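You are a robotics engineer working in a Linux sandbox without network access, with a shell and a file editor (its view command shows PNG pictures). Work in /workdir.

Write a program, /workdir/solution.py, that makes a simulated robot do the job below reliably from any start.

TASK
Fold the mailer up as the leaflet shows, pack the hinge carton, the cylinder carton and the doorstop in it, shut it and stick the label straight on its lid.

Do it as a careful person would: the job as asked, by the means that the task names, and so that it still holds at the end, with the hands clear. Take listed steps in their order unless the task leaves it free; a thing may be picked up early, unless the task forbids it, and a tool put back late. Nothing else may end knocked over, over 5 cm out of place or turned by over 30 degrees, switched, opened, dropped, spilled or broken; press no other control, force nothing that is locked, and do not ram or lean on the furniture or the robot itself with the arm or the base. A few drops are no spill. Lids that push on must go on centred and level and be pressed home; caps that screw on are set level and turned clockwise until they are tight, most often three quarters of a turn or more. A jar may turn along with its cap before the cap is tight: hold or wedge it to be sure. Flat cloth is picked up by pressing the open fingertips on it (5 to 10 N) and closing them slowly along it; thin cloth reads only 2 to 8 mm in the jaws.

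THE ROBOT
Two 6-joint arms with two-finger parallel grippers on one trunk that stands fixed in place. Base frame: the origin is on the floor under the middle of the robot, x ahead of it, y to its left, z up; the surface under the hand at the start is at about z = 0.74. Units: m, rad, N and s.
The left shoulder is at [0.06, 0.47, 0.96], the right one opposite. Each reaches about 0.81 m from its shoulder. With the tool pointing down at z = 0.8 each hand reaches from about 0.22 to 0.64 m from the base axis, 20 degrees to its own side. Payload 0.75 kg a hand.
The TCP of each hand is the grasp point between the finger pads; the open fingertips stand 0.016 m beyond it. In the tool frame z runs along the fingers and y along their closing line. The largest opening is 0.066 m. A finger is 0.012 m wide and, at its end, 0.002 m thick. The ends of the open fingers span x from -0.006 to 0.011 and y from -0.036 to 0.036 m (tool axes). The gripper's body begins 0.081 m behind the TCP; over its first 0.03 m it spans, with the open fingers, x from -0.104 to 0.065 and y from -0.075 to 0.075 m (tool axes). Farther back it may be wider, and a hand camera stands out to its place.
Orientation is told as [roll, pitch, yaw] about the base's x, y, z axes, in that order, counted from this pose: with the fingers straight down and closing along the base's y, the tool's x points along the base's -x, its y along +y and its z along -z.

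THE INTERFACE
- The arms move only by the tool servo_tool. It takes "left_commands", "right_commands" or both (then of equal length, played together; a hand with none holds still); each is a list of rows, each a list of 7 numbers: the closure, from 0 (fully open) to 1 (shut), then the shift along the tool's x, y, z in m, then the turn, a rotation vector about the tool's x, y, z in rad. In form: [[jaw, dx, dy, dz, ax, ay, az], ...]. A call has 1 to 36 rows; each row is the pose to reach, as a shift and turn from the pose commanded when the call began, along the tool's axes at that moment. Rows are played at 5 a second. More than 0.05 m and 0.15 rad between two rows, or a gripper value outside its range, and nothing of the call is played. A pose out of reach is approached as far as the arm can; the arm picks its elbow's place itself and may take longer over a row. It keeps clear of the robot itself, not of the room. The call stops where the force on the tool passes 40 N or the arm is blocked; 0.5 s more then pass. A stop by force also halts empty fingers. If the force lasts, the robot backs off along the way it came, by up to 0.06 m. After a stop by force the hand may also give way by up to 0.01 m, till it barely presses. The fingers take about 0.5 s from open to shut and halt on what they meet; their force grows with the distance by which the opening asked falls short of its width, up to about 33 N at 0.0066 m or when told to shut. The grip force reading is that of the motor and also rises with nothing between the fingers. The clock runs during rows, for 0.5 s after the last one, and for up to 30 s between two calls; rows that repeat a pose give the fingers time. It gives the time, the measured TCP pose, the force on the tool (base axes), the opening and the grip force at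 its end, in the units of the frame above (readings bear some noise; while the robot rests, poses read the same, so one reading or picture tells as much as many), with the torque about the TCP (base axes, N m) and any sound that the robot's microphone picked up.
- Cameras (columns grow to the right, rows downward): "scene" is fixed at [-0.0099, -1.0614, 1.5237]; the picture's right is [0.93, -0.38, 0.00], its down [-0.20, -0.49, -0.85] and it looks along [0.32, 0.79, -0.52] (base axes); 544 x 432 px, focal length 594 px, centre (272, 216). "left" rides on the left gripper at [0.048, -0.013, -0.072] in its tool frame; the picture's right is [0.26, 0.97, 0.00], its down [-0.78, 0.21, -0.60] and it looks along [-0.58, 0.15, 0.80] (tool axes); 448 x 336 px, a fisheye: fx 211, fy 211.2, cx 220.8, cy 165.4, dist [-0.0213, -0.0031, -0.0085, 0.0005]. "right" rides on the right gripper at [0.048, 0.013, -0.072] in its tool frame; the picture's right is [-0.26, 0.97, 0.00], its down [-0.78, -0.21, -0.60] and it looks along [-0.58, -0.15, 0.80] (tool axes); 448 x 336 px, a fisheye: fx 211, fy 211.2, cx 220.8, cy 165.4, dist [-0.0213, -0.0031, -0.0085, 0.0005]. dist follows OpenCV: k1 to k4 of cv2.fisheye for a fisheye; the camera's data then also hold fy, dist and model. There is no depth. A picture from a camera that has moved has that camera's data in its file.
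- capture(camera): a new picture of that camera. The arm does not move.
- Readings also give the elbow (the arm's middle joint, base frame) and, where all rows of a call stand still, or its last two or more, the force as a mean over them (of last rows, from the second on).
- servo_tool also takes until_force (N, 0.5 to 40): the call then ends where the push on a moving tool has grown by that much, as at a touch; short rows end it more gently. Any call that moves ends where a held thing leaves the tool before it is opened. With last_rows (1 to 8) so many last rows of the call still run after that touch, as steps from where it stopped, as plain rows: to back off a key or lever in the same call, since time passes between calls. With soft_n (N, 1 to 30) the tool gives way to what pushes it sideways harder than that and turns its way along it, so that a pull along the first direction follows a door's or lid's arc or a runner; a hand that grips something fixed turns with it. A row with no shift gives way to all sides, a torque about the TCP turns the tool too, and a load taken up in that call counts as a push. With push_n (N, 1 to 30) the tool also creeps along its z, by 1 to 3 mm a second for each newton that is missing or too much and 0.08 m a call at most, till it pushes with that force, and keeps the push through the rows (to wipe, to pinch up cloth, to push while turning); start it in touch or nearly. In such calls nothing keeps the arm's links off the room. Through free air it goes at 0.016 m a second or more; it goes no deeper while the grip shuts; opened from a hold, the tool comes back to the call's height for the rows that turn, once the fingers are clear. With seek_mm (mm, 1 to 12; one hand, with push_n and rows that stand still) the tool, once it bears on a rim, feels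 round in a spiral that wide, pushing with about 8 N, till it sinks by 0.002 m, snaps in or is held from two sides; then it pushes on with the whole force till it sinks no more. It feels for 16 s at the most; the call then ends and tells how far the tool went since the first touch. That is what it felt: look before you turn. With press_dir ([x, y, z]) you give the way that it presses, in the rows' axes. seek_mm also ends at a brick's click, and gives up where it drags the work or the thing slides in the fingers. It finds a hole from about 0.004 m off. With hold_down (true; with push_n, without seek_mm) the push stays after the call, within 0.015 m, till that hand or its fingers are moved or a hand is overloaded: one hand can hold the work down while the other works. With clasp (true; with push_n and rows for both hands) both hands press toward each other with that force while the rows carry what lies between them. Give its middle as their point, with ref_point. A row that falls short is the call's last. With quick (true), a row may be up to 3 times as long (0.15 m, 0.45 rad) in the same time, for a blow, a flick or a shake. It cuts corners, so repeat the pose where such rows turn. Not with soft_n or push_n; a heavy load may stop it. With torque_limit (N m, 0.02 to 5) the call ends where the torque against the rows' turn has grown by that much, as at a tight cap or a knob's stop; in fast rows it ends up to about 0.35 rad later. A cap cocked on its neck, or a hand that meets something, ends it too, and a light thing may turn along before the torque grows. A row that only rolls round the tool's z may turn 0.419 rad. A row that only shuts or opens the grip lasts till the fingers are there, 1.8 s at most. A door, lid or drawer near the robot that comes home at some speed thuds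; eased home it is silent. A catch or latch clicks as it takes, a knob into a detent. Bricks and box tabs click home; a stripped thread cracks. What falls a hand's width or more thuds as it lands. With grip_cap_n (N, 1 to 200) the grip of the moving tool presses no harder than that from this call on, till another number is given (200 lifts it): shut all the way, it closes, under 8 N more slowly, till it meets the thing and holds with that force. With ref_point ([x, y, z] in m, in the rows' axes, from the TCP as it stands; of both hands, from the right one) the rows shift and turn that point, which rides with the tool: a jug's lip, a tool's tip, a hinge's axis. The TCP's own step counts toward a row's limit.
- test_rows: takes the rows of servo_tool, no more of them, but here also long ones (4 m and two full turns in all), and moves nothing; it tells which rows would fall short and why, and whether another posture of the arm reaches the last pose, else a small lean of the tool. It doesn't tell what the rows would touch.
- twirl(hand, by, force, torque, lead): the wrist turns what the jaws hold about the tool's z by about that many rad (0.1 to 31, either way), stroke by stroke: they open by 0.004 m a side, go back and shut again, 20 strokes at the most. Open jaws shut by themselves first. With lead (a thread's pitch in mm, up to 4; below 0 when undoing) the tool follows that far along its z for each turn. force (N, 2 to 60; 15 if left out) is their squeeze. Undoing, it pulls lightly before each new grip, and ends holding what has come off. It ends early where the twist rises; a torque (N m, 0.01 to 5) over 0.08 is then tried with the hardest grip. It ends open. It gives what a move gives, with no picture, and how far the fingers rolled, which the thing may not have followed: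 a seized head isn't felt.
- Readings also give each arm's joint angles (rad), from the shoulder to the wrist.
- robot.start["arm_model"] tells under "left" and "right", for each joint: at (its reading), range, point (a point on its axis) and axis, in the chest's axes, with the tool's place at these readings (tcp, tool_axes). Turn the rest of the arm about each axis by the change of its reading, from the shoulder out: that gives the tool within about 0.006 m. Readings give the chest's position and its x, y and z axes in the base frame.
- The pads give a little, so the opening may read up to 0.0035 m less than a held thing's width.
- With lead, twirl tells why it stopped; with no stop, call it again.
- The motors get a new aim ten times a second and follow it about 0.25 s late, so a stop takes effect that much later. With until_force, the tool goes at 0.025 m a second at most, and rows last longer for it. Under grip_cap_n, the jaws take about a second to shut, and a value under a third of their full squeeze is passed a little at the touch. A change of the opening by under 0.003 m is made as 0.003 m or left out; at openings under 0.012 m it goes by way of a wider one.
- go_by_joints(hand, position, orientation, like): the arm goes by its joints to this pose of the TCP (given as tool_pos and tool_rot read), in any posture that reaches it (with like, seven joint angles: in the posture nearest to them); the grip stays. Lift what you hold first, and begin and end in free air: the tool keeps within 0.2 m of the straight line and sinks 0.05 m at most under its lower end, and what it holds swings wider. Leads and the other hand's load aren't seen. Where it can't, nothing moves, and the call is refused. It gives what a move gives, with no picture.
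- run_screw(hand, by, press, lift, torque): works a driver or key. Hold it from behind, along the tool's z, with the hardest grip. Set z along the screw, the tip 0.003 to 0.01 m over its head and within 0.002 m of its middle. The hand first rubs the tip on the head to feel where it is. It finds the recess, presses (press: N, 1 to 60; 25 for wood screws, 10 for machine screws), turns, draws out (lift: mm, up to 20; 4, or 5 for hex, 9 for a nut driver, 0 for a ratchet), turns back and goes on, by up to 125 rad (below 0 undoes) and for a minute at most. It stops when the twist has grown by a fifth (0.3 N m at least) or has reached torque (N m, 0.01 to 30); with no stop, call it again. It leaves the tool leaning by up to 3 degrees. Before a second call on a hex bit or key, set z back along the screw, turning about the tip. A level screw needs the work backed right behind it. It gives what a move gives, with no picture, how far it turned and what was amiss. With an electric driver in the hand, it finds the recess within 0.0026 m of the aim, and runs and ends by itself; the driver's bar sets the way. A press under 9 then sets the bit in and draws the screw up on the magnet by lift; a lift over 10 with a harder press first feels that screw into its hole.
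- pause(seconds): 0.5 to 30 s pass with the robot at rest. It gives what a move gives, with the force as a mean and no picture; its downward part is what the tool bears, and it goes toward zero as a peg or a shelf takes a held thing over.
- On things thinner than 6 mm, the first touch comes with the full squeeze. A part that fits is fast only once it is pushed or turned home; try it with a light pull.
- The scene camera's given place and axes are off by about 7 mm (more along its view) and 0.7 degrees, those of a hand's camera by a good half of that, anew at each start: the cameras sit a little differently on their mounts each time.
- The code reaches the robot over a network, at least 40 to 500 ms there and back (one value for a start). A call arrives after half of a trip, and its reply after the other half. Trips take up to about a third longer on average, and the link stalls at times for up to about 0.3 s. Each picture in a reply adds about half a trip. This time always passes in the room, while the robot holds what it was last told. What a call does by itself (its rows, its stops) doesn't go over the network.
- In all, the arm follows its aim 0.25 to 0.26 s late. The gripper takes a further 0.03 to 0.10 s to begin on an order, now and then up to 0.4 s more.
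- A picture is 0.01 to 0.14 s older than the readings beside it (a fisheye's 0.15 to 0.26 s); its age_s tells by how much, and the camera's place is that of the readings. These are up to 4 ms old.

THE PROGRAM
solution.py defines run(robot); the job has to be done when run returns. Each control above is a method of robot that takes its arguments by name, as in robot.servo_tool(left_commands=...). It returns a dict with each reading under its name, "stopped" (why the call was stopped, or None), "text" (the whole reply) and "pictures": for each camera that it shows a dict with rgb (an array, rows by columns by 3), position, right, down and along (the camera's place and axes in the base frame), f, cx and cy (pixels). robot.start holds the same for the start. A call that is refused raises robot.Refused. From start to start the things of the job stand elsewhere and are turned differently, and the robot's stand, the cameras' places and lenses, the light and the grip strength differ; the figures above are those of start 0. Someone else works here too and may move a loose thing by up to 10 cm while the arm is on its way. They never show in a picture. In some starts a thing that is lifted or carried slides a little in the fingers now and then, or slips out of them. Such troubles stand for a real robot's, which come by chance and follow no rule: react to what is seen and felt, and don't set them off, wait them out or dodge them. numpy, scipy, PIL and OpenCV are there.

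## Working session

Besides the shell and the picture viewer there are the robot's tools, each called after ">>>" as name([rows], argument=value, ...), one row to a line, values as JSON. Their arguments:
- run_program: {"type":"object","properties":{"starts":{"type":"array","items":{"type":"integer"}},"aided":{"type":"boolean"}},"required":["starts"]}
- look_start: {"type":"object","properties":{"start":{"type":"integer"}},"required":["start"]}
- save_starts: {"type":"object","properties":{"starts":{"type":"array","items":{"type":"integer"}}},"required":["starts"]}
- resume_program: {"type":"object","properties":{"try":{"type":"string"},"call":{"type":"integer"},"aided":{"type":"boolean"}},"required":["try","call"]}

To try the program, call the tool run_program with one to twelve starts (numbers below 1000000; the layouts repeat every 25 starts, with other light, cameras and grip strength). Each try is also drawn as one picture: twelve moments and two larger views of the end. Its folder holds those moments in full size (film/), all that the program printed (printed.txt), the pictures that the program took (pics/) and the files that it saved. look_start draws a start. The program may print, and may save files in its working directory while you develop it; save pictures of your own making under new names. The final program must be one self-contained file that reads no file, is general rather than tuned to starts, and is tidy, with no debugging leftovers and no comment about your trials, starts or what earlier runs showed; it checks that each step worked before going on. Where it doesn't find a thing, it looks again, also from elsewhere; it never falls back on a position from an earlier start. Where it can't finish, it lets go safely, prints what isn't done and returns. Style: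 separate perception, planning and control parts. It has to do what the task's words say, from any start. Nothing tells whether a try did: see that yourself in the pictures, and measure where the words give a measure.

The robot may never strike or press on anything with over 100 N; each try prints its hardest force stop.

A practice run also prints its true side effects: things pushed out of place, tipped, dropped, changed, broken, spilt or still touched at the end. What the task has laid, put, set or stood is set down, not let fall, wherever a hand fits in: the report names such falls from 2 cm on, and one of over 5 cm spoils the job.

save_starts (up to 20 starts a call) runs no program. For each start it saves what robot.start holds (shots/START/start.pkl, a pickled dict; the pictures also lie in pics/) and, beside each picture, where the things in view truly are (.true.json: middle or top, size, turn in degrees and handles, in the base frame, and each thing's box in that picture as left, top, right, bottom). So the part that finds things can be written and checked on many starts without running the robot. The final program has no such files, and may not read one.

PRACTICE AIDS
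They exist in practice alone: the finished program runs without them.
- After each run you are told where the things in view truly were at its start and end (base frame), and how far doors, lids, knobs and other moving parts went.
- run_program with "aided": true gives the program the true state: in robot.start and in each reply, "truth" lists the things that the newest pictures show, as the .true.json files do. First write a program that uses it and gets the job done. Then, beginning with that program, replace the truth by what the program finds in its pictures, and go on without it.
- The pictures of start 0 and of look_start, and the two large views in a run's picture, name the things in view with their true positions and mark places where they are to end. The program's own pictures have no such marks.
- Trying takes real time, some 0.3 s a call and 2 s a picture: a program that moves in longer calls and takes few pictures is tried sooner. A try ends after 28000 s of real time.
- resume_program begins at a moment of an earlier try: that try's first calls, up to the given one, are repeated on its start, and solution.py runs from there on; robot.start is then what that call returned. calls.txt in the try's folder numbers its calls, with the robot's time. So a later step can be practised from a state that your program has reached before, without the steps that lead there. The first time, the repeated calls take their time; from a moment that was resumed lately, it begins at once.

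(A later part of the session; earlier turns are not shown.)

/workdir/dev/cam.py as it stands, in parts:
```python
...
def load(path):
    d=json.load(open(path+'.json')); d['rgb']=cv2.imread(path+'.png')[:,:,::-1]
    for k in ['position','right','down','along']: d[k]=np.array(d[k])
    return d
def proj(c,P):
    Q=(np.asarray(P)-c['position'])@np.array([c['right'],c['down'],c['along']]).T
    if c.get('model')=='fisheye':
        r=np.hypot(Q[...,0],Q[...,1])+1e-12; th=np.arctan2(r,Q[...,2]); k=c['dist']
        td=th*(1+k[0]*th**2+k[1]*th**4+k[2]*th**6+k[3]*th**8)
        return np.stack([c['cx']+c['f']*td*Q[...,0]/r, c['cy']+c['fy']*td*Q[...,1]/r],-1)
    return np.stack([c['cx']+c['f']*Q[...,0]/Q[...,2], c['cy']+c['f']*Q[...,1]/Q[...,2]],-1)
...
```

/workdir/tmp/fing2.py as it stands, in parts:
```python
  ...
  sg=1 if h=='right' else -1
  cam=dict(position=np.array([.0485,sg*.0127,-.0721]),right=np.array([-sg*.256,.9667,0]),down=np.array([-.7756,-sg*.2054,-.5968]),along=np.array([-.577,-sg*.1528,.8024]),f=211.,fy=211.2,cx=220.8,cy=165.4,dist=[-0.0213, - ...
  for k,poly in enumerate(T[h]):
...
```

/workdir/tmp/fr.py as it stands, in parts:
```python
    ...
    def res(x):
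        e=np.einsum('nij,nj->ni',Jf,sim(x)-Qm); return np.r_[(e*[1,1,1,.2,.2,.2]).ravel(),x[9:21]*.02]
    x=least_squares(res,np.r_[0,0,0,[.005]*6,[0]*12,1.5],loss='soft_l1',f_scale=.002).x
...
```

```bash
cd /workdir; mkdir -p src; cat > src/a_geometry.py <<'E'
"""Fold a roll-end mailer, pack three things in it, shut it and stick a label on its lid.

Parts: geometry (arms, cameras, the card), perception, control, planning, and the job itself.
Lengths are in metres and angles in radians, unless a name or a comment says mm or degrees.
"""
import cv2
import numpy as np
from scipy.ndimage import gaussian_filter, map_coordinates
from scipy.spatial.transform import Rotation

# ======================================================================================
# Geometry
# ======================================================================================

HANDS = ("left", "right")
SIDE = {"left": 1, "right": -1}
OTHER = {"left": "right", "right": "left"}
EX, EY, EZ = np.eye(3)
MM, DEG = 0.001, np.pi / 180
TABLE_Z = 0.74
TOOL_DOWN = np.diag([-1.0, 1.0, -1.0])
TIP = np.array([5.0, 0.0, 16.0]) * MM       # the point between the fingertips, from the TCP
MAX_OPENING = 0.066


class Setback(Exception):
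    """A step that could not be done."""


def unit(v):
    v = np.asarray(v, float)
    return v / (np.linalg.norm(v, axis=-1, keepdims=True) + 1e-12)


def wrap(angle, period=2 * np.pi):
    return (angle + period / 2) % period - period / 2


def skew(v):
    return np.array([[0, -v[2], v[1]], [v[2], 0, -v[0]], [-v[1], v[0], 0]])


def turn(rotvec):
    angle = np.sqrt(rotvec[0] ** 2 + rotvec[1] ** 2 + rotvec[2] ** 2)
    if angle < 1e-9:
        return np.eye(3)
    k = skew(rotvec) / angle
    return np.eye(3) + np.sin(angle) * k + (1 - np.cos(angle)) * k @ k


def rotvec(matrix):
    return Rotation.from_matrix(matrix).as_rotvec()


class Pose:
    """A rigid transform; `a @ b` chains two, `a(points)` maps points."""

    def __init__(self, p=(0, 0, 0), R=None):
        self.p = np.array(p, float)
        self.R = np.eye(3) if R is None else np.array(R, float)

    def __matmul__(self, other):
        return Pose(self.p + self.R @ other.p, self.R @ other.R)

    def __call__(self, points):
        return np.asarray(points, float) @ self.R.T + self.p

    def inverse(self):
        return Pose(-self.R.T @ self.p, self.R.T)

    def shifted(self, by):
        return Pose(self.p + by, self.R)

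    def toward(self, other, share):
        spin = turn(rotvec(self.R.T @ other.R) * share)
        return Pose(self.p + (other.p - self.p) * share, self.R @ spin)

    def gap(self, other):
        """Distance and angle to another pose."""
        return np.linalg.norm(other.p - self.p), np.linalg.norm(rotvec(self.R.T @ other.R))


def about(point, spin):
    """The transform that turns by a rotation vector about a point."""
    R = turn(spin)
    return Pose(point - R @ point, R)


def on_table(x, y, yaw):
    return Pose((x, y, TABLE_Z), turn(EZ * yaw))


def tool_axes(pointing, looking):
    """Tool axes with the fingers along `pointing` and the camera facing nearest to `looking`."""
    z = unit(pointing)
    x = -unit(looking - z * (z @ looking))
    return np.column_stack([x, np.cross(z, x), z])


def leaning(heading, tilt, looking):
    """Tool axes with the fingers tilted from straight down toward `heading` (all in degrees)."""
    ahead = turn(EZ * heading * DEG) @ EX
    return turn(np.cross(ahead, EZ) * tilt * DEG) @ turn(EZ * looking * DEG) @ TOOL_DOWN


class Kinematics:
    """The six joints of one arm, from the robot's own description of it."""

    JOINTS = [0, 1, 3, 4, 5, 6]

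    def __init__(self, model, chest):
        pick = lambda key: np.array(model[key], float)[self.JOINTS]
        self.home, self.limits = pick("at"), pick("range")
        self.points, self.axes = pick("point") + chest, unit(pick("axis"))
        axes = Rotation.from_matrix(np.array(model["tool_axes"]).T).as_matrix()
        self.tool = Pose(np.array(model["tcp"]) + chest, axes)

    def chain(self, q):
        """The TCP's pose, and a point and the axis of each joint."""
        R, t = np.eye(3), np.zeros(3)
        points, axes = np.empty((6, 3)), np.empty((6, 3))
        for i in range(6):
            points[i], axes[i] = R @ self.points[i] + t, R @ self.axes[i]
            R = R @ turn(self.axes[i] * (q[i] - self.home[i]))
            t = points[i] - R @ self.points[i]
        return Pose(t, R) @ self.tool, points, axes

    def forward(self, q):
        return self.chain(q)[0]

    def jacobian(self, q, point=None):
        pose, points, axes = self.chain(q)
        point = pose.p if point is None else point
        return np.vstack([np.cross(axes, point - points).T, axes.T])

    def inverse(self, goal, q):
        """The joint angles near q that reach a pose, or None."""
        q = np.array(q, float)
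        for _ in range(40):
            pose, points, axes = self.chain(q)
            error = np.r_[goal.p - pose.p, rotvec(goal.R @ pose.R.T)]
            if np.abs(error).max() < 5e-5:
                return q
            J = np.vstack([np.cross(axes, pose.p - points).T, axes.T])
            step = np.linalg.solve(J.T @ J + 1e-5 * np.eye(6), J.T @ error)
            q = np.clip(q + step * min(1, 0.5 / np.abs(step).max()), *self.limits.T)
        return None


class Lens:
    """A pinhole or fisheye camera model; points and rays are in the camera's axes."""

    def __init__(self, data):
        self.focal = np.array([data["f"], data.get("fy", data["f"])], float)
        self.centre = np.array([data["cx"], data["cy"]], float)
        self.dist = np.array(data["dist"], float) if data.get("model") == "fisheye" else None

    def _stretch(self, angle):
        a2 = angle * angle
        return 1 + a2 * (self.dist[0] + a2 * (self.dist[1] + a2 * (self.dist[2] + a2 * self.dist[3])))

    def project(self, points):
        xy, z = points[..., :2], points[..., 2:]
        if self.dist is None:
            return self.centre + self.focal * xy / np.maximum(z, 1e-3)
        radius = np.linalg.norm(xy, axis=-1, keepdims=True) + 1e-12
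        angle = np.arctan2(radius, z)
        return self.centre + self.focal * xy / radius * angle * self._stretch(np.minimum(angle, 1.2))

    def rays(self, pixels):
        xy = (np.asarray(pixels, float) - self.centre) / self.focal
        if self.dist is None:
            return unit(np.concatenate([xy, np.ones_like(xy[..., :1])], -1))
        radius = np.linalg.norm(xy, axis=-1, keepdims=True) + 1e-12
        angle = radius
        for _ in range(8):
            angle = radius / self._stretch(np.minimum(angle, 1.2))
        return np.concatenate([np.sin(angle) * xy / radius, np.cos(angle)], -1)


def block(x, y, z):
    return np.array([(a, b, c) for a in x for b in y for c in z], float) * MM


def gripper_parts(opening):
    """Convex pieces of the gripper, as corner points in the frame of the fingertips."""
    parts = []
    for side in (1, -1):
        sections = (((-5, 5), 2, 0), ((-24, 14), 20, -46), ((-35, 25), 28, -68))
        finger = np.vstack([block(x, (0, side * thick), (z,)) for x, thick, z in sections])
        parts.append(finger + EY * side * opening / 2)
        parts.append(block((-28, 20), (0, side * 30), (-68, -90)) + EY * side * opening / 2)
    parts.append(block((-40, 30), (-76, 76), (-84, -128)))
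    parts.append(block((-35, 25), (-30, 30), (-128, -240)))
    parts.append(block((-110, -40), (-22, 22), (-95, -143)))
    parts.append(block((30, 60), (-25, 25), (-78, -108)))
    return parts


CARD = 2.8 * MM          # thickness of the card
HINGES = ["front", "back", "lid", "tuck"] + [
    f"{hand} {part}" for hand in HANDS
    for part in ("front ear", "back ear", "outer", "top", "inner", "wing")]


class Panel:
    """One stiff piece of the blank. It is described as it lies flat, in the mailer's frame:
    the origin under the middle of the floor, x toward the lid, y to the left."""

    def __init__(self, name, parent, hinge, outward, outline):
        self.name, self.parent = name, parent
        self.outward = np.array([*outward, 0.0])
        self.pivot = np.array([*hinge, 0.0]) * MM + EZ * CARD / 2
        self.axis = np.cross(self.outward, EZ)
        flat = np.array(outline, np.float32)
        hull = cv2.convexHull(flat, clockwise=False)[:, 0].astype(float) * MM
        along = unit(np.roll(hull, -1, 0) - hull)
        self.normals = np.column_stack([along[:, 1], -along[:, 0]])
        self.offsets = (self.normals * hull).sum(1)
        self.corners = np.column_stack([hull, np.full(len(hull), CARD / 2)])

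    def outside_by(self, flat_points):
        """How far points of the panel's plane lie outside its outline."""
        return (flat_points[..., :2] @ self.normals.T - self.offsets).max(-1)


def make_panels():
    def both(half):
        return half + [(x, -y) for x, y in half]

    panels = [
        Panel("floor", None, (0, 0), (0, 0), both([(-61.5, 103.2), (61.5, 103.2)])),
        Panel("front", "floor", (-61.5, 0), (-1, 0), both([(-61.5, 100), (-124.5, 100)])),
        Panel("back", "floor", (61.5, 0), (1, 0), both([(61.5, 100), (124.7, 100)])),
        Panel("lid", "back", (124.7, 0), (1, 0), both([(124.7, 92), (244.3, 92)])),
        Panel("tuck", "lid", (244.3, 0), (1, 0),
              both([(244.3, 87), (278, 87), (289, 84), (297, 76), (300, 65)]))]
    ear = [(65, 100), (65, 152), (68.5, 155.4), (107.4, 155.4), (120.5, 132.6), (122.8, 100)]
    wing = [(127, 92), (128, 100), (131.5, 108.5), (137.5, 116.5), (145.5, 123.7),
            (162.6, 136.3), (177.5, 145), (218.5, 145), (237, 92)]
    for hand, s in SIDE.items():
        def add(part, parent, hinge, outline):
            panels.append(Panel(f"{hand} {part}", parent, (0, s * hinge), (0, s),
                                [(x, s * y) for x, y in outline]))

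        def band(x0, y0, x1, y1):
            return [(-x0, y0), (x0, y0), (x1, y1), (-x1, y1)]

        add("front ear", "front", 100, [(-x, y) for x, y in ear])
        add("back ear", "back", 100, ear)
        add("outer", "floor", 103.2, band(62.5, 103.2, 62.5, 166.4))
        add("top", f"{hand} outer", 166.4, band(58.3, 166.4, 58.3, 173.3))
        add("inner", f"{hand} top", 173.3, band(58.3, 173.3, 55.3, 232.6))
        add("wing", "lid", 92, wing)
    return {panel.name: panel for panel in panels}


PANELS = make_panels()


class Mailer:
    """The mailer's shape: where its floor lies and how far each crease is folded."""

    def __init__(self, place, angles):
        self.place = np.array(place, float)
        self.angle = dict(angles)
        self.base = on_table(*self.place)
        self.frame = {"floor": self.base}
        for name in HINGES:
            panel = PANELS[name]
            self.frame[name] = self.frame[panel.parent] @ about(panel.pivot, panel.axis * self.angle[name])

    def folded(self, changes):
        """The same mailer with some creases at other angles (in degrees)."""
        return Mailer(self.place, {**self.angle, **{k: v * DEG for k, v in changes.items()}})

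    def degrees(self, name):
        return self.angle[name] / DEG

    def hinge(self, name):
        return self.frame[name](PANELS[name].pivot), self.frame[name].R @ PANELS[name].axis

    def corners(self, name):
        return self.frame[name](PANELS[name].corners)

    def cast(self, origin, rays):
        """For each panel (rows) and ray (columns), the distance at which the ray meets it."""
        hits = np.full((len(PANELS), len(rays)), np.inf)
        for row, (name, panel) in enumerate(PANELS.items()):
            frame = self.frame[name]
            start, way = frame.R.T @ (origin - frame.p), rays @ frame.R
            face = CARD if start[2] > CARD / 2 else 0.0
            reach = (face - start[2]) / np.where(np.abs(way[:, 2]) < 1e-9, 1e-9, way[:, 2])
            inside = (reach > 0) & (panel.outside_by(start + way * reach[:, None]) < 0)
            hits[row, inside] = reach[inside]
        return hits


def carried_by(name):
    """The creases that move a panel."""
    return [] if name == "floor" else [name] + carried_by(PANELS[name].parent)


E
python3 - <<'E'
import pickle, numpy as np, json, sys
sys.path.insert(0,'/workdir/dev')
from cam import *
np.set_printoptions(precision=2,suppress=True,linewidth=170)
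card=[];tab=[]
for s in range(25):
    d=pickle.load(open(f'/workdir/shots/{s}/start.pkl','rb'))
    m=json.load(open(f'/workdir/shots/{s}/pics/000_scene.true.json'))['things'][0]
    for n,c in d['pictures'].items():
        im=c['rgb'].reshape(-1,3).astype(float)
        a=np.radians(m['yaw']+90); R=np.array([[np.cos(a),-np.sin(a),0],[np.sin(a),np.cos(a),0],[0,0,1]])
        g=np.stack(np.meshgrid(np.linspace(0,.2,20),np.linspace(-.06,.06,20),[0]),-1).reshape(-1,3)@R.T+m['centre']
        u=proj(c,g).round().astype(int); ok=(u>=0).all(1)&(u[:,0]<c['rgb'].shape[1])&(u[:,1]<c['rgb'].shape[0])
        v=c['rgb'][u[ok,1],u[ok,0]].astype(float); v=v[(v[:,0]-v[:,2]>25)]
        if len(v)>50: card.append(np.median(v,0))
        t=im[(im[:,1]-im[:,0]>12)&(im[:,2]>im[:,0])]; tab.append(np.median(t,0))
for n,v in(('card',card),('table',tab)):
    v=np.array(v); f=np.c_[v,(v[:,0]-v[:,1])/(v[:,0]+v[:,1]),(v[:,1]-v[:,2])/(v[:,1]+v[:,2])]
    print(n,f.min(0),np.median(f,0),f.max(0))
E
```

```text
card [150.   119.5   79.     0.     0.15] [203.   173.   106.     0.08   0.23] [255.   254.   183.     0.13   0.27]
table [61.   88.   80.   -0.24 -0.02] [ 90.   128.   114.    -0.18   0.06] [131.   190.   176.    -0.14   0.11]
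```

```bash
cd /workdir; cat > src/b_perception.py <<'E'
# ======================================================================================
# Perception
# ======================================================================================

def sample(image, pixels, fill=0.0):
    return map_coordinates(image, [pixels[..., 1], pixels[..., 0]], order=1, cval=fill)


class View:
    """A picture, with the best estimate of where its camera stood."""

    def __init__(self, name, data, joints, grippers):
        self.name, self.joints, self.grippers = name, joints, grippers
        self.lens = Lens(data)
        axes = np.column_stack([data["right"], data["down"], data["along"]])
        self.told = Pose(data["position"], Rotation.from_matrix(axes).as_matrix())
        self.pose = self.told
        self.rgb = np.asarray(data["rgb"], np.float32)
        r, g, b = (gaussian_filter(self.rgb[..., k], 0.6) for k in range(3))
        self.tone = r - 0.65 * g
        self.bright = np.maximum(np.maximum(r, g), b)
        self.redness, self.yellowness = (r - g) / (r + g + 8), (g - b) / (g + b + 8)
        self.card = ((self.redness > -0.04) & (self.redness < 0.25) & (r > 45)
                     & (self.redness + self.yellowness > 0.13))
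        self.table = (self.redness < -0.08) & (self.yellowness > -0.1) & (self.yellowness < 0.2)
        self.hidden = self.bright < 16

    def project(self, points):
        return self.lens.project(self.pose.inverse()(points))

    def rays(self, pixels):
        return self.lens.rays(pixels) @ self.pose.R.T

    def at_height(self, pixels, z):
        rays = self.rays(pixels)
        return self.pose.p + rays * (z - self.pose.p[2]) / np.minimum(rays[..., 2:], -1e-3)

    def hide_grippers(self, tips):
        """Mask what the grippers cover, given the poses of their fingertips."""
        cover = np.zeros(self.tone.shape, np.uint8)
        for hand, tip in tips.items():
            parts = gripper_parts(self.grippers[hand])
            for part in parts[:4] if hand == self.name else parts:
                points = self.pose.inverse()(tip(part))
                if hand != self.name and points[:, 2].min() < 0.01:
                    continue
                shares = np.linspace(0, 1, 5)[:, None, None, None]
                points = (points[:, None] * shares + points[None] * (1 - shares)).reshape(-1, 3)
                pixels = self.lens.project(points[points[:, 2] > -0.01]).clip(-2000, 2000)
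                if len(pixels) > 2:
                    cv2.fillConvexPoly(cover, cv2.convexHull(pixels.astype(np.int32)), 1)
        cover = cv2.dilate(cover, np.ones((9, 9))) > 0
        grey = (np.abs(self.redness) < 0.07) & (np.abs(self.redness + self.yellowness) < 0.12)
        body = (grey & (self.bright < 110)) | (self.bright < 16)
        body |= cover & ~self.table & ((self.bright < 85) | ~self.card)
        body = cv2.morphologyEx(body.astype(np.uint8), cv2.MORPH_OPEN, np.ones((4, 4)))
        self.hidden = cv2.dilate(body, np.ones((3, 3))) > 0

    def seen(self, pixels):
        return sample(self.hidden.astype(np.float32), pixels, 1.0) < 0.2


class Rim:
    """Points spaced along the outlines of all panels and slots of the flat blank."""

    STEP = 5 * MM

    def __init__(self):
        names, points, outward = [], [], []
        for name, panel in PANELS.items():
            corners = panel.corners
            lines = list(zip(corners, np.roll(corners, -1, 0)))
            if name == "floor":
                for sx in (1, -1):
                    for sy in (1, -1):
                        a, b, c, d = (np.array([sx * x, sy * y, 0]) * MM + EZ * CARD / 2
                                      for x, y in ((20, 93), (45, 93), (45, 98), (20, 98)))
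                        lines += [(b, a), (a, d), (c, b)] if sx * sy > 0 else [(a, b), (d, a), (b, c)]
            for a, b in lines:
                count = max(1, int(np.linalg.norm(b - a) / self.STEP))
                for share in (np.arange(count) + 0.5) / count:
                    point = a + (b - a) * share
                    notch = point[0] < -0.124 and abs(point[1]) < 0.014
                    tab = abs(point[1]) > 0.232 and 0.017 < abs(point[0]) < 0.046
                    if not notch and not tab:
                        names.append(name)
                        points.append(point)
                        outward.append(np.cross(unit(b - a), EZ))
        self.row = np.array([list(PANELS).index(name) for name in names])
        self.points, self.outward = np.array(points), np.array(outward)
        self.moved_by = np.array([[hinge in carried_by(name) for hinge in HINGES] for name in names])
        self.slot = (self.row == 0) & (np.abs(self.points[:, 0]) < 0.05) & (np.abs(self.points[:, 1]) < 0.1)


RIM = Rim()


class Edges:
    """The edges that a mailer of a given shape would show in a view."""

    def __init__(self, mailer, view, only=None):
        eye = view.pose.p
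        index = np.arange(len(RIM.row)) if only is None else np.flatnonzero(only)
        row = RIM.row[index]
        Rs = np.array([frame.R for frame in (mailer.frame[name] for name in PANELS)])
        ps = np.array([mailer.frame[name].p for name in PANELS])
        normal = Rs[row, :, 2]
        points = np.einsum("nij,nj->ni", Rs[row], RIM.points[index]) + ps[row]
        outward = np.einsum("nij,nj->ni", Rs[row], RIM.outward[index])
        facing = (unit(eye - points) * normal).sum(1)
        points = points + normal * np.sign(facing)[:, None] * CARD / 2
        pixels = view.project(points)
        along = unit(view.project(points + np.cross(normal, outward) * 1e-4) - pixels)
        across = np.column_stack([-along[:, 1], along[:, 0]])
        across *= np.sign(((view.project(points + outward * 1e-4) - pixels) * across).sum(1))[:, None]
        keep = view.seen(pixels) & (np.abs(facing) > 0.15)
        index, row, points, pixels, across, normal = (
            v[keep] for v in (index, row, points, pixels, across, normal))
        depth = np.linalg.norm(points - eye, axis=1)
        own = np.arange(len(PANELS))[:, None] == row
        inside = np.where(own, np.inf, mailer.cast(eye, view.rays(pixels - across * 1.0)))
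        beyond = np.where(own, np.inf, mailer.cast(eye, view.rays(pixels + across * 3.0)))
        behind, neighbour = beyond.min(0), Rs[beyond.argmin(0), :, 2]
        outline = np.isinf(behind)
        flush = (np.abs((neighbour * normal).sum(1)) > 0.85) & (np.abs(behind - depth) < 0.02)
        keep = (inside.min(0) > depth - 0.002) & (outline | (~flush & (behind > depth - 0.006)))
        keep &= ~(RIM.slot[index] & ~outline)
        self.index, self.points, self.pixels, self.across, self.outline = (
            v[keep] for v in (index, points, pixels, across, outline))

    def strength(self, view, offsets):
        """How much each place across each edge looks like that edge, from 0 to 1."""
        places = self.pixels[:, None] + offsets[None, :, None] * self.across[:, None]
        step = self.across[:, None]
        near, far = sample(view.tone, places - step * 0.7), sample(view.tone, places + step * 0.7)
        contrast = (near - far) / (sample(view.tone, places - step * 2).clip(0) + 25)
        inner = np.abs(near - far) / ((near + far).clip(0) / 2 + 25)
        card, table = view.card.astype(np.float32), view.table.astype(np.float32)
        from_card = sample(card, places - step * 2)
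        to_card = np.minimum(sample(card, places + step * 2.5), sample(card, places + step * 5))
        to_table = np.maximum(sample(table, places + step * 2.5), sample(table, places + step * 5))
        to_other = np.where(RIM.slot[self.index, None], 1.0, (1 - to_card) * (0.5 + 0.5 * to_table))
        value = np.where(self.outline[:, None], contrast.clip(0) * 3 * to_other, inner * 5 * to_card)
        value *= from_card * view.seen(places + step * 2) * view.seen(places - step * 2)
        return value / (1 + value)

    def search(self, view, reach):
        """The offset of the likeliest true edge from each expected one, and a weight for it."""
        offsets = np.arange(-np.ceil(reach.max()) - 1, np.ceil(reach.max()) + 1.01, 0.5)
        value = self.strength(view, offsets)
        mid, before, after = value[:, 1:-1], value[:, :-2], value[:, 2:]
        peak = (mid >= before) & (mid > after) & (np.abs(offsets[1:-1]) <= reach[:, None])
        best = (peak * mid * np.exp(-(offsets[1:-1] / reach[:, None]) ** 2)).argmax(1)
        rows = np.arange(len(best))
        a, b, c = before[rows, best], mid[rows, best], after[rows, best]
        offset = offsets[1:-1][best] + 0.25 * (a - c) / np.minimum(a - 2 * b + c, -1e-6)
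        weight = peak[rows, best] * ((b - 0.2) / 0.25).clip(0, 1) * np.where(self.outline, 1.0, 0.5)
        return offset, weight

    def slopes(self, mailer, view):
        """How the edges move in the picture with the mailer's place, its creases and the camera."""
        moves = [view.project(self.points + axis * 1e-5) - self.pixels for axis in np.eye(3)]
        pull = np.column_stack([(move * self.across).sum(1) for move in moves]) / 1e-5
        columns = [pull[:, :2], np.cross(self.points - mailer.base.p, pull)[:, 2:]]
        for k, name in enumerate(HINGES):
            pivot, axis = mailer.hinge(name)
            columns.append((np.cross(self.points - pivot, pull) @ axis * RIM.moved_by[self.index, k])[:, None])
        return np.hstack(columns + [-pull, -np.cross(self.points - view.pose.p, pull)])


def top_view(view, image, corner, size, cell, z):
    """An image of a view as seen from above: rows run along x, columns along y."""
    x, y = np.meshgrid(*(corner[k] + np.arange(size[k]) * cell for k in (0, 1)), indexing="ij")
    points = np.stack([x, y, np.full_like(x, z)], -1)
    pixels = view.project(points)
    ahead = (points - view.pose.p) @ view.pose.R[:, 2] > 0.02
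    return sample(image.astype(np.float32), pixels) * (view.seen(pixels) & ahead)


def match_blank(views, yaws, near=None):
    """The place (x, y, yaw) where the flat blank best fits the views, and the share that fits."""
    cell, half = 4 * MM, 85
    corner, size = np.array([-0.25, -0.75]), (300, 376)
    plan = sum(top_view(v, v.card * 1.0 - v.table, corner, size, cell, TABLE_Z) for v in views).clip(-1, 1)
    plan = plan.astype(np.float32)
    best = (-np.inf, None, 0.0)
    for yaw in yaws:
        shape = np.zeros((2 * half + 1,) * 2, np.uint8)
        for panel in PANELS.values():
            outline = (panel.corners @ turn(EZ * yaw).T)[:, 1::-1] / cell + half
            cv2.fillConvexPoly(shape, np.round(outline * 8).astype(np.int32), 1, shift=3)
        band = cv2.dilate(shape, np.ones((15, 15))) - cv2.erode(shape, np.ones((15, 15)))
        pattern = ((2.0 * shape - 1) * band + 0.3 * shape).astype(np.float32)
        score = cv2.matchTemplate(plan, pattern, cv2.TM_CCORR)
        xs, ys = (corner[k] + (np.arange(score.shape[k]) + half) * cell for k in (0, 1))
        if near is not None:
            score[np.hypot(xs[:, None] - near[0], ys[None] - near[1]) > near[2]] = -np.inf
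        i, j = np.unravel_index(score.argmax(), score.shape)
        if score[i, j] > best[0]:
            best = (score[i, j], np.array([xs[i], ys[j], yaw]), score[i, j] / np.abs(pattern).sum())
    return best[1:]


class Estimator:
    """A Kalman filter over the mailer's shape and the errors of the arms' and cameras' readings."""

    SHAPE = 3 + len(HINGES)
    ARM_SPREAD = np.r_[np.array([1, 0.8, 0.8, 2.5, 2.5, 2.5]) * DEG,       # joint offsets
                       np.array([2, 2, 5]) * MM,                            # the arm's foot
                       np.array([1, 1, 3]) * MM,                            # the gripper on the wrist
                       np.full(3, 3 * MM), np.full(3, 0.35 * DEG)]          # the camera on the gripper
    SCENE_SPREAD = np.r_[np.full(3, 8 * MM), np.full(3, 0.7 * DEG)]
    JITTER = np.r_[np.full(3, 0.8 * MM), np.full(3, 0.2 * DEG)]
    # Silhouettes of the open fingers as (x, z) in mm from the TCP: the camera's side, the far side.
    FINGERS = ([(28, -34), (10, 15.7), (0, 15.9), (-1.9, -39.7)],
               [(21.7, -22.4), (9.6, 16), (0.2, 16), (-9, -22)])

    def __init__(self, kinematics):
        self.kinematics = kinematics
        n, m = self.SHAPE, len(self.ARM_SPREAD)
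        self.part = {"left": slice(n, n + m), "right": slice(n + m, n + 2 * m),
                     "scene": slice(n + 2 * m, n + 2 * m + 6)}
        spread = np.r_[0.03, 0.03, 0.1, np.full(len(HINGES), 1e-3),
                       self.ARM_SPREAD, self.ARM_SPREAD, self.SCENE_SPREAD]
        self.x, self.P = np.zeros(len(spread)), np.diag(spread ** 2)

    @staticmethod
    def shape(x):
        return Mailer(x[:3], zip(HINGES, x[3:]))

    @property
    def mailer(self):
        return self.shape(self.x)

    def _index(self, name):
        return 3 + HINGES.index(name)

    def doubt(self, name):
        """The standard deviation of a crease's angle, in degrees."""
        k = self._index(name)
        return np.sqrt(self.P[k, k]) / DEG

    def _reset(self, k, value, spread):
        self.P[k, :] = self.P[:, k] = 0
        self.x[k], self.P[k, k] = value, spread ** 2

    def expect(self, angles, spread):
        """Take creases to be at about these angles, give or take `spread` (degrees)."""
        for name, angle in angles.items():
            self._reset(self._index(name), angle * DEG, spread * DEG)

    def expect_place(self, place, shift, spin):
        for k, spread in enumerate((shift, shift, spin)):
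            self._reset(k, place[k], spread)

    def loosen(self, shift=0.0, spin=0.0, creases=None):
        """Allow for the mailer having slid, and for creases having moved (by degrees)."""
        self.P[[0, 1, 2], [0, 1, 2]] += np.array([shift, shift, spin]) ** 2
        for name, spread in (creases or {}).items():
            self.P[self._index(name), self._index(name)] += (spread * DEG) ** 2

    def fix_calibration(self):
        self.P[self.SHAPE:, :] = self.P[:, self.SHAPE:] = 0

    def tool(self, hand, q):
        """Where the TCP truly is at these joint readings."""
        e = self.x[self.part[hand]]
        return self.kinematics[hand].forward(q + e[:6]).shifted(e[6:9]) @ Pose(e[9:12])

    def tip(self, hand, q):
        return self.tool(hand, q) @ Pose(TIP)

    def joints_for(self, hand, tip, near):
        """The joint readings at which the fingertips truly take a pose, or None."""
        e = self.x[self.part[hand]]
        q = self.kinematics[hand].inverse(tip.shifted(-e[6:9]) @ Pose(-TIP - e[9:12]), near + e[:6])
        return None if q is None else q - e[:6]

    def _mount(self, view):
        """A hand camera's pose on its gripper."""
        e = self.x[self.part[view.name]]
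        told = self.kinematics[view.name].forward(view.joints[view.name]).inverse() @ view.told
        return Pose(told.p + e[12:15], turn(e[15:18]) @ told.R)

    def place(self, view):
        """Set a view's camera pose; return how that pose depends on the state."""
        part = self.part[view.name]
        e, slopes = self.x[part], np.zeros((6, len(self.x)))
        if view.name == "scene":
            view.pose = Pose(view.told.p + e[:3], turn(e[3:]) @ view.told.R)
            slopes[:, part] = np.eye(6)
        else:
            q = view.joints[view.name]
            tool = self.tool(view.name, q)
            view.pose = tool @ self._mount(view)
            joints = self.kinematics[view.name].jacobian(q + e[:6], view.pose.p - e[6:9])
            both = np.kron(np.eye(2), tool.R)
            slopes[:, part] = np.hstack([joints, np.eye(6)[:, :3], both[:, :3], both])
        view.hide_grippers({hand: self.tip(hand, view.joints[hand]) for hand in HANDS})
        return slopes

    def fit_fingers(self, views):
        """Find how a hand camera sits on its mount, from its pictures of the open fingers."""
        view = views[0]
        image = gaussian_filter(np.max([v.rgb.max(2) for v in views], 0).clip(0, 130), 0.6)
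        shifts = np.mgrid[-22:22.1:0.5, -22:22.1:0.5].reshape(2, -1).T
        for outline, side in zip(self.FINGERS, (-SIDE[view.name], SIDE[view.name])):
            mount = self._mount(view)
            corners = np.array([(x, side * 32.7, z) for x, z in outline]) * MM
            pixels = view.lens.project(mount.inverse()(corners))
            points, normals = [], []
            for a, b in zip(pixels[:-1], pixels[1:]):
                length, along = np.linalg.norm(b - a), unit(b - a)
                normal = np.array([-along[1], along[0]])
                normal *= np.sign(normal @ (a + b - pixels[0] - pixels[-1]))
                for point in a + np.arange(1.5, length - 1, 1.5)[:, None] * along:
                    if np.linalg.norm(point - pixels[1]) < 35:
                        points.append(point)
                        normals.append(normal)
            places, normals = shifts[:, None] + np.array(points), np.array(normals) * 0.7
            shift = shifts[(sample(image, places + normals) - sample(image, places - normals)).mean(1).argmax()]
            end = corners[1:3].mean(0)
            H, first = np.zeros((2, len(self.x))), self.part[view.name].start + 12
            for k, d in enumerate(np.eye(6) * 1e-5):
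                moved = Pose(mount.p + d[:3], turn(d[3:]) @ mount.R)
                H[:, first + k] = (view.lens.project(moved.inverse()(end))
                                   - view.lens.project(mount.inverse()(end))) / 1e-5
            gain = self.P @ H.T @ np.linalg.inv(H @ self.P @ H.T + np.eye(2) * 0.6 ** 2)
            self.x, self.P = self.x + gain @ shift, self.P - gain @ H @ self.P

    def observe(self, view, start=None):
        """Fit the mailer to a view. Return the share of its expected outline that was found.
        `start` is a first guess of the camera's error, as a shift and a turn."""
        n = self.SHAPE
        A = np.vstack([np.eye(len(self.x))[:n], self.place(view)])
        S = A @ self.P @ A.T + np.diag(np.r_[np.full(n, 1e-10), self.JITTER ** 2])
        prior, camera = np.linalg.inv(S), view.pose
        z, fitted = np.zeros(n + 6), S
        if start is not None:
            z[n:] = start
        for loose in (1.0, 0.6, 0.35, 0.2, 0.1, 0.0, 0.0):
            mailer = self.shape(self.x[:n] + z[:n])
            view.pose = Pose(camera.p + z[n:n + 3], turn(z[n + 3:]) @ camera.R)
            edges = Edges(mailer, view)
            if len(edges.index) < 12:
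                view.pose = camera
                return 0.0
            J = edges.slopes(mailer, view)
            spread = np.sqrt(((J @ (S * loose ** 2 + fitted * (loose < 1))) * J).sum(1))
            reach = (2.5 * spread + 2.5).clip(0, 8 + 24 * loose)
            offset, weight = edges.search(view, reach)
            scale, step = np.maximum(reach / 4, 0.8), np.zeros(n + 6)
            for _ in range(6):
                miss = offset - J @ step
                w = weight / (1 + (miss / scale / 1.5) ** 2) ** 2 / (2.5 * scale) ** 2
                fitted = np.linalg.inv(J.T @ (J * w[:, None]) + prior)
                step = fitted @ (J.T @ (w * offset) - prior @ z)
            z = z + step
        self.edges, self.found = edges, (weight > 0.2) & (np.abs(miss) < 1.6)
        share = self.found[edges.outline].sum() / (edges.outline.sum() + 5)
        if share > 0.4:
            gain = self.P @ A.T @ prior
            self.x, self.P = self.x + gain @ z, self.P - gain @ (S - fitted) @ gain.T
        else:
            view.pose = camera
        return share

    def observe_flat(self, view):
        """As observe, for the flat blank and a camera whose pose may still be far off."""
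        self.place(view)
        x, y, yaw = self.x[:3]
        seen, _ = match_blank([view], yaw + np.arange(-10, 11, 2.5) * DEG, (x, y, 0.06))
        fix = on_table(x, y, yaw) @ on_table(*seen).inverse()
        return self.observe(view, np.r_[fix(view.pose.p) - view.pose.p, rotvec(fix.R)])


E
cat > dev/lib.py <<'E'
import glob, pickle, sys, time, os
for f in sorted(glob.glob('/workdir/src/[a-y]_*.py')): exec(compile(open(f).read(),f,'exec'))
np.set_printoptions(precision=2,suppress=True,linewidth=170)
def draw(view,est=None,S=2,mailer=None):
    im=cv2.resize(view.rgb.astype(np.uint8)[:,:,::-1],None,fx=S,fy=S,interpolation=cv2.INTER_CUBIC)
    if est is not None:
        E=Edges(mailer or est.mailer,view); 
        if len(E.index):
          off,w=E.search(view,np.full(len(E.index),2.5)); ok=(w>.2)&(abs(off)<1.6)
          for p,o,k in zip((E.pixels+.5)*S-.5,E.outline,ok): cv2.circle(im,(int(round(p[0])),int(round(p[1]))),1,((0,255,0) if o else (255,255,0)) if k else ((0,0,255) if o else (255,0,255)),-1)
    return im if view.name=='scene' else im[::-1,::-1].copy()
def grid(ims,n):
    h=max(i.shape[0] for i in ims); w=max(i.shape[1] for i in ims)
    ims=[np.pad(i,((0,h-i.shape[0]),(0,w-i.shape[1]),(0,0))) for i in ims]; ims+=[ims[0]*0]*(-len(ims)%n)
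    return np.vstack([np.hstack(ims[r:r+n]) for r in range(0,len(ims),n)])
E
cat > tmp/t1.py <<'E'
exec(open('/workdir/dev/lib.py').read())
J=Kinematics.JOINTS
for run in ('005_start21','005_start0'):
    L=pickle.load(open(f'runs/{run}/log.pkl','rb')); st=L[0][2]
    K={h:Kinematics(st['arm_model'][h],np.array([0,0,.96])) for h in HANDS}
    mk=lambda n,d,r:View(n,d,{h:np.array(r[h+'_joint angles'])[J] for h in HANDS},{h:r[h+'_opening'] for h in HANDS})
    est=Estimator(K); V0=[mk(n,d,st) for n,d in st['pictures'].items()]
    for v in V0: est.place(v)
    t=time.time(); pl,sh=match_blank(V0,np.arange(-60,61,5)*DEG); print(pl,sh,time.time()-t); est.expect_place(pl,.03,.1)
    V=[mk(a,r['pictures'][a],L[i-1][2]) for i,(k,a,r) in enumerate(L) if k=='cap' and i<116]
    for h in HANDS: est.fit_fingers([v for v in V if v.name==h and v.grippers[h]>.06][:5])
    t=time.time(); res=[]
    order=[V[i+27*j] for i in range(27) for j in (0,1) if i+27*j<len(V)]
    for i,v in enumerate(order):
        est.place(v); before=v.pose
        s=est.observe_flat(v) if i<4 else est.observe(v)
        tip=est.tip(v.name,v.joints[v.name]).p
        res.append(np.r_[s,((v.pose@before.inverse())(tip)-tip)*1e3])
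        if i in(9,len(order)-1):
            print('after',i+1,'place',est.x[:3]*[1e3,1e3,57.3])
            for h in HANDS: e=est.x[est.part[h]]; print('  ',h,e[:6]/DEG,e[6:9]/MM,e[9:12]/MM,e[12:15]/MM,e[15:]/DEG)
    res=np.array(res); print('time',(time.time()-t)/len(order),'share',res[:,0].round(1)); print('tip innov rms',np.sqrt((res[10:,1:]**2).mean(0)),'max',abs(res[10:,1:]).max(0))
    print('scene',est.observe(V0[0]))
cv2.imwrite('tmp/a.png',grid([draw(v,est,1.5) for v in order[2:7]+V0[:1]],3))
E
python3 tmp/t1.py
```

```text
[ 0.34 -0.03  0.09] 0.8029988 0.11577177047729492
after 10 place [357.91  -9.37   5.68]
   left [-0.07  0.49 -0.04 -2.25 -0.28  1.46] [-0.15 -1.38  1.72] [-0.49 -0.17 -2.76] [ 0.7  -0.81 -6.16] [ 0.12  0.01 -0.02]
   right [-0.62  0.38 -0.17  3.15 -2.62  1.47] [0.06 1.27 3.64] [-0.07  0.12  0.16] [-3.7   0.27  0.92] [ 0.02 -0.29  0.33]
after 54 place [357.12  -9.3    5.68]
   left [-0.09  0.33  0.21 -2.22 -0.3   1.43] [-0.12 -2.43  2.06] [-0.23  0.18 -2.58] [ 0.78 -0.61 -6.21] [ 0.21 -0.01 -0.  ]
   right [-0.56  0.36 -0.09  3.11 -2.58  1.53] [0.03 2.32 2.64] [-0.43 -0.48 -1.45] [-3.78  0.24  0.91] [ 0.02 -0.25  0.33]
time 0.050788323084513344 share [0.9 0.9 0.9 0.9 0.8 0.9 0.8 0.8 0.8 0.7 0.9 0.8 0.9 0.9 0.8 0.8 0.9 0.8 0.9 0.8 0.9 0.9 0.9 0.7 0.8 0.8 0.9 0.7 0.7 0.9 0.8 0.9 0.8 0.8 0.8 0.7 0.7 0.8 0.9 0.9 0.9 0.8
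 0.8 0.8 0.8 0.8 0.9 0.8 0.7 0.8 0.9 0.8 0.9 0.9]
tip innov rms [0.31 0.43 0.32] max [1.24 0.99 0.98]
scene 0.8256880733944955
[ 0.32 -0.04  0.  ] 0.57348377 0.10316967964172363
after 10 place [322.23 -28.2   -5.51]
   left [ 1.05  0.41 -0.31 -3.01 -0.02  3.  ] [-0.38 -1.71 -0.89] [-0.86 -0.27 -2.12] [-0.81  0.42 -1.23] [-0.05 -0.02 -0.34]
   right [-0.4   0.04 -0.26  1.83  0.29  3.14] [0.38 1.65 2.59] [-0.64  0.82 -0.5 ] [ 3.74  0.4  -5.97] [ 0.05 -0.33 -0.33]
after 54 place [323.69 -29.72  -5.63]
   left [ 0.95  0.57 -0.59 -2.9   0.05  2.7 ] [-0.44 -2.45 -0.53] [-1.2  -0.03 -1.6 ] [-0.89  0.36 -1.14] [-0.09 -0.01 -0.34]
   right [-0.73  0.15 -0.37  1.87  0.43  2.93] [0.43 2.4  0.24] [-0.55  0.4  -3.56] [ 3.91  0.14 -6.1 ] [-0.08 -0.39 -0.36]
time 0.050778221201013635 share [0.9 0.9 0.9 0.8 0.8 0.9 0.9 0.7 0.8 0.8 0.9 0.8 0.9 0.9 0.8 0.8 0.9 0.9 0.9 0.8 0.9 0.8 0.9 0.7 0.6 0.7 0.9 0.7 0.6 0.9 0.9 0.9 0.8 0.7 0.8 0.7 0.6 0.7 0.9 0.9 0.9 0.7
 0.9 0.8 0.7 0.8 0.9 0.8 0.6 0.7 0.8 0.9 0.8 0.9]
tip innov rms [0.26 0.45 0.34] max [0.61 0.98 0.82]
scene 0.8571428571428571
```

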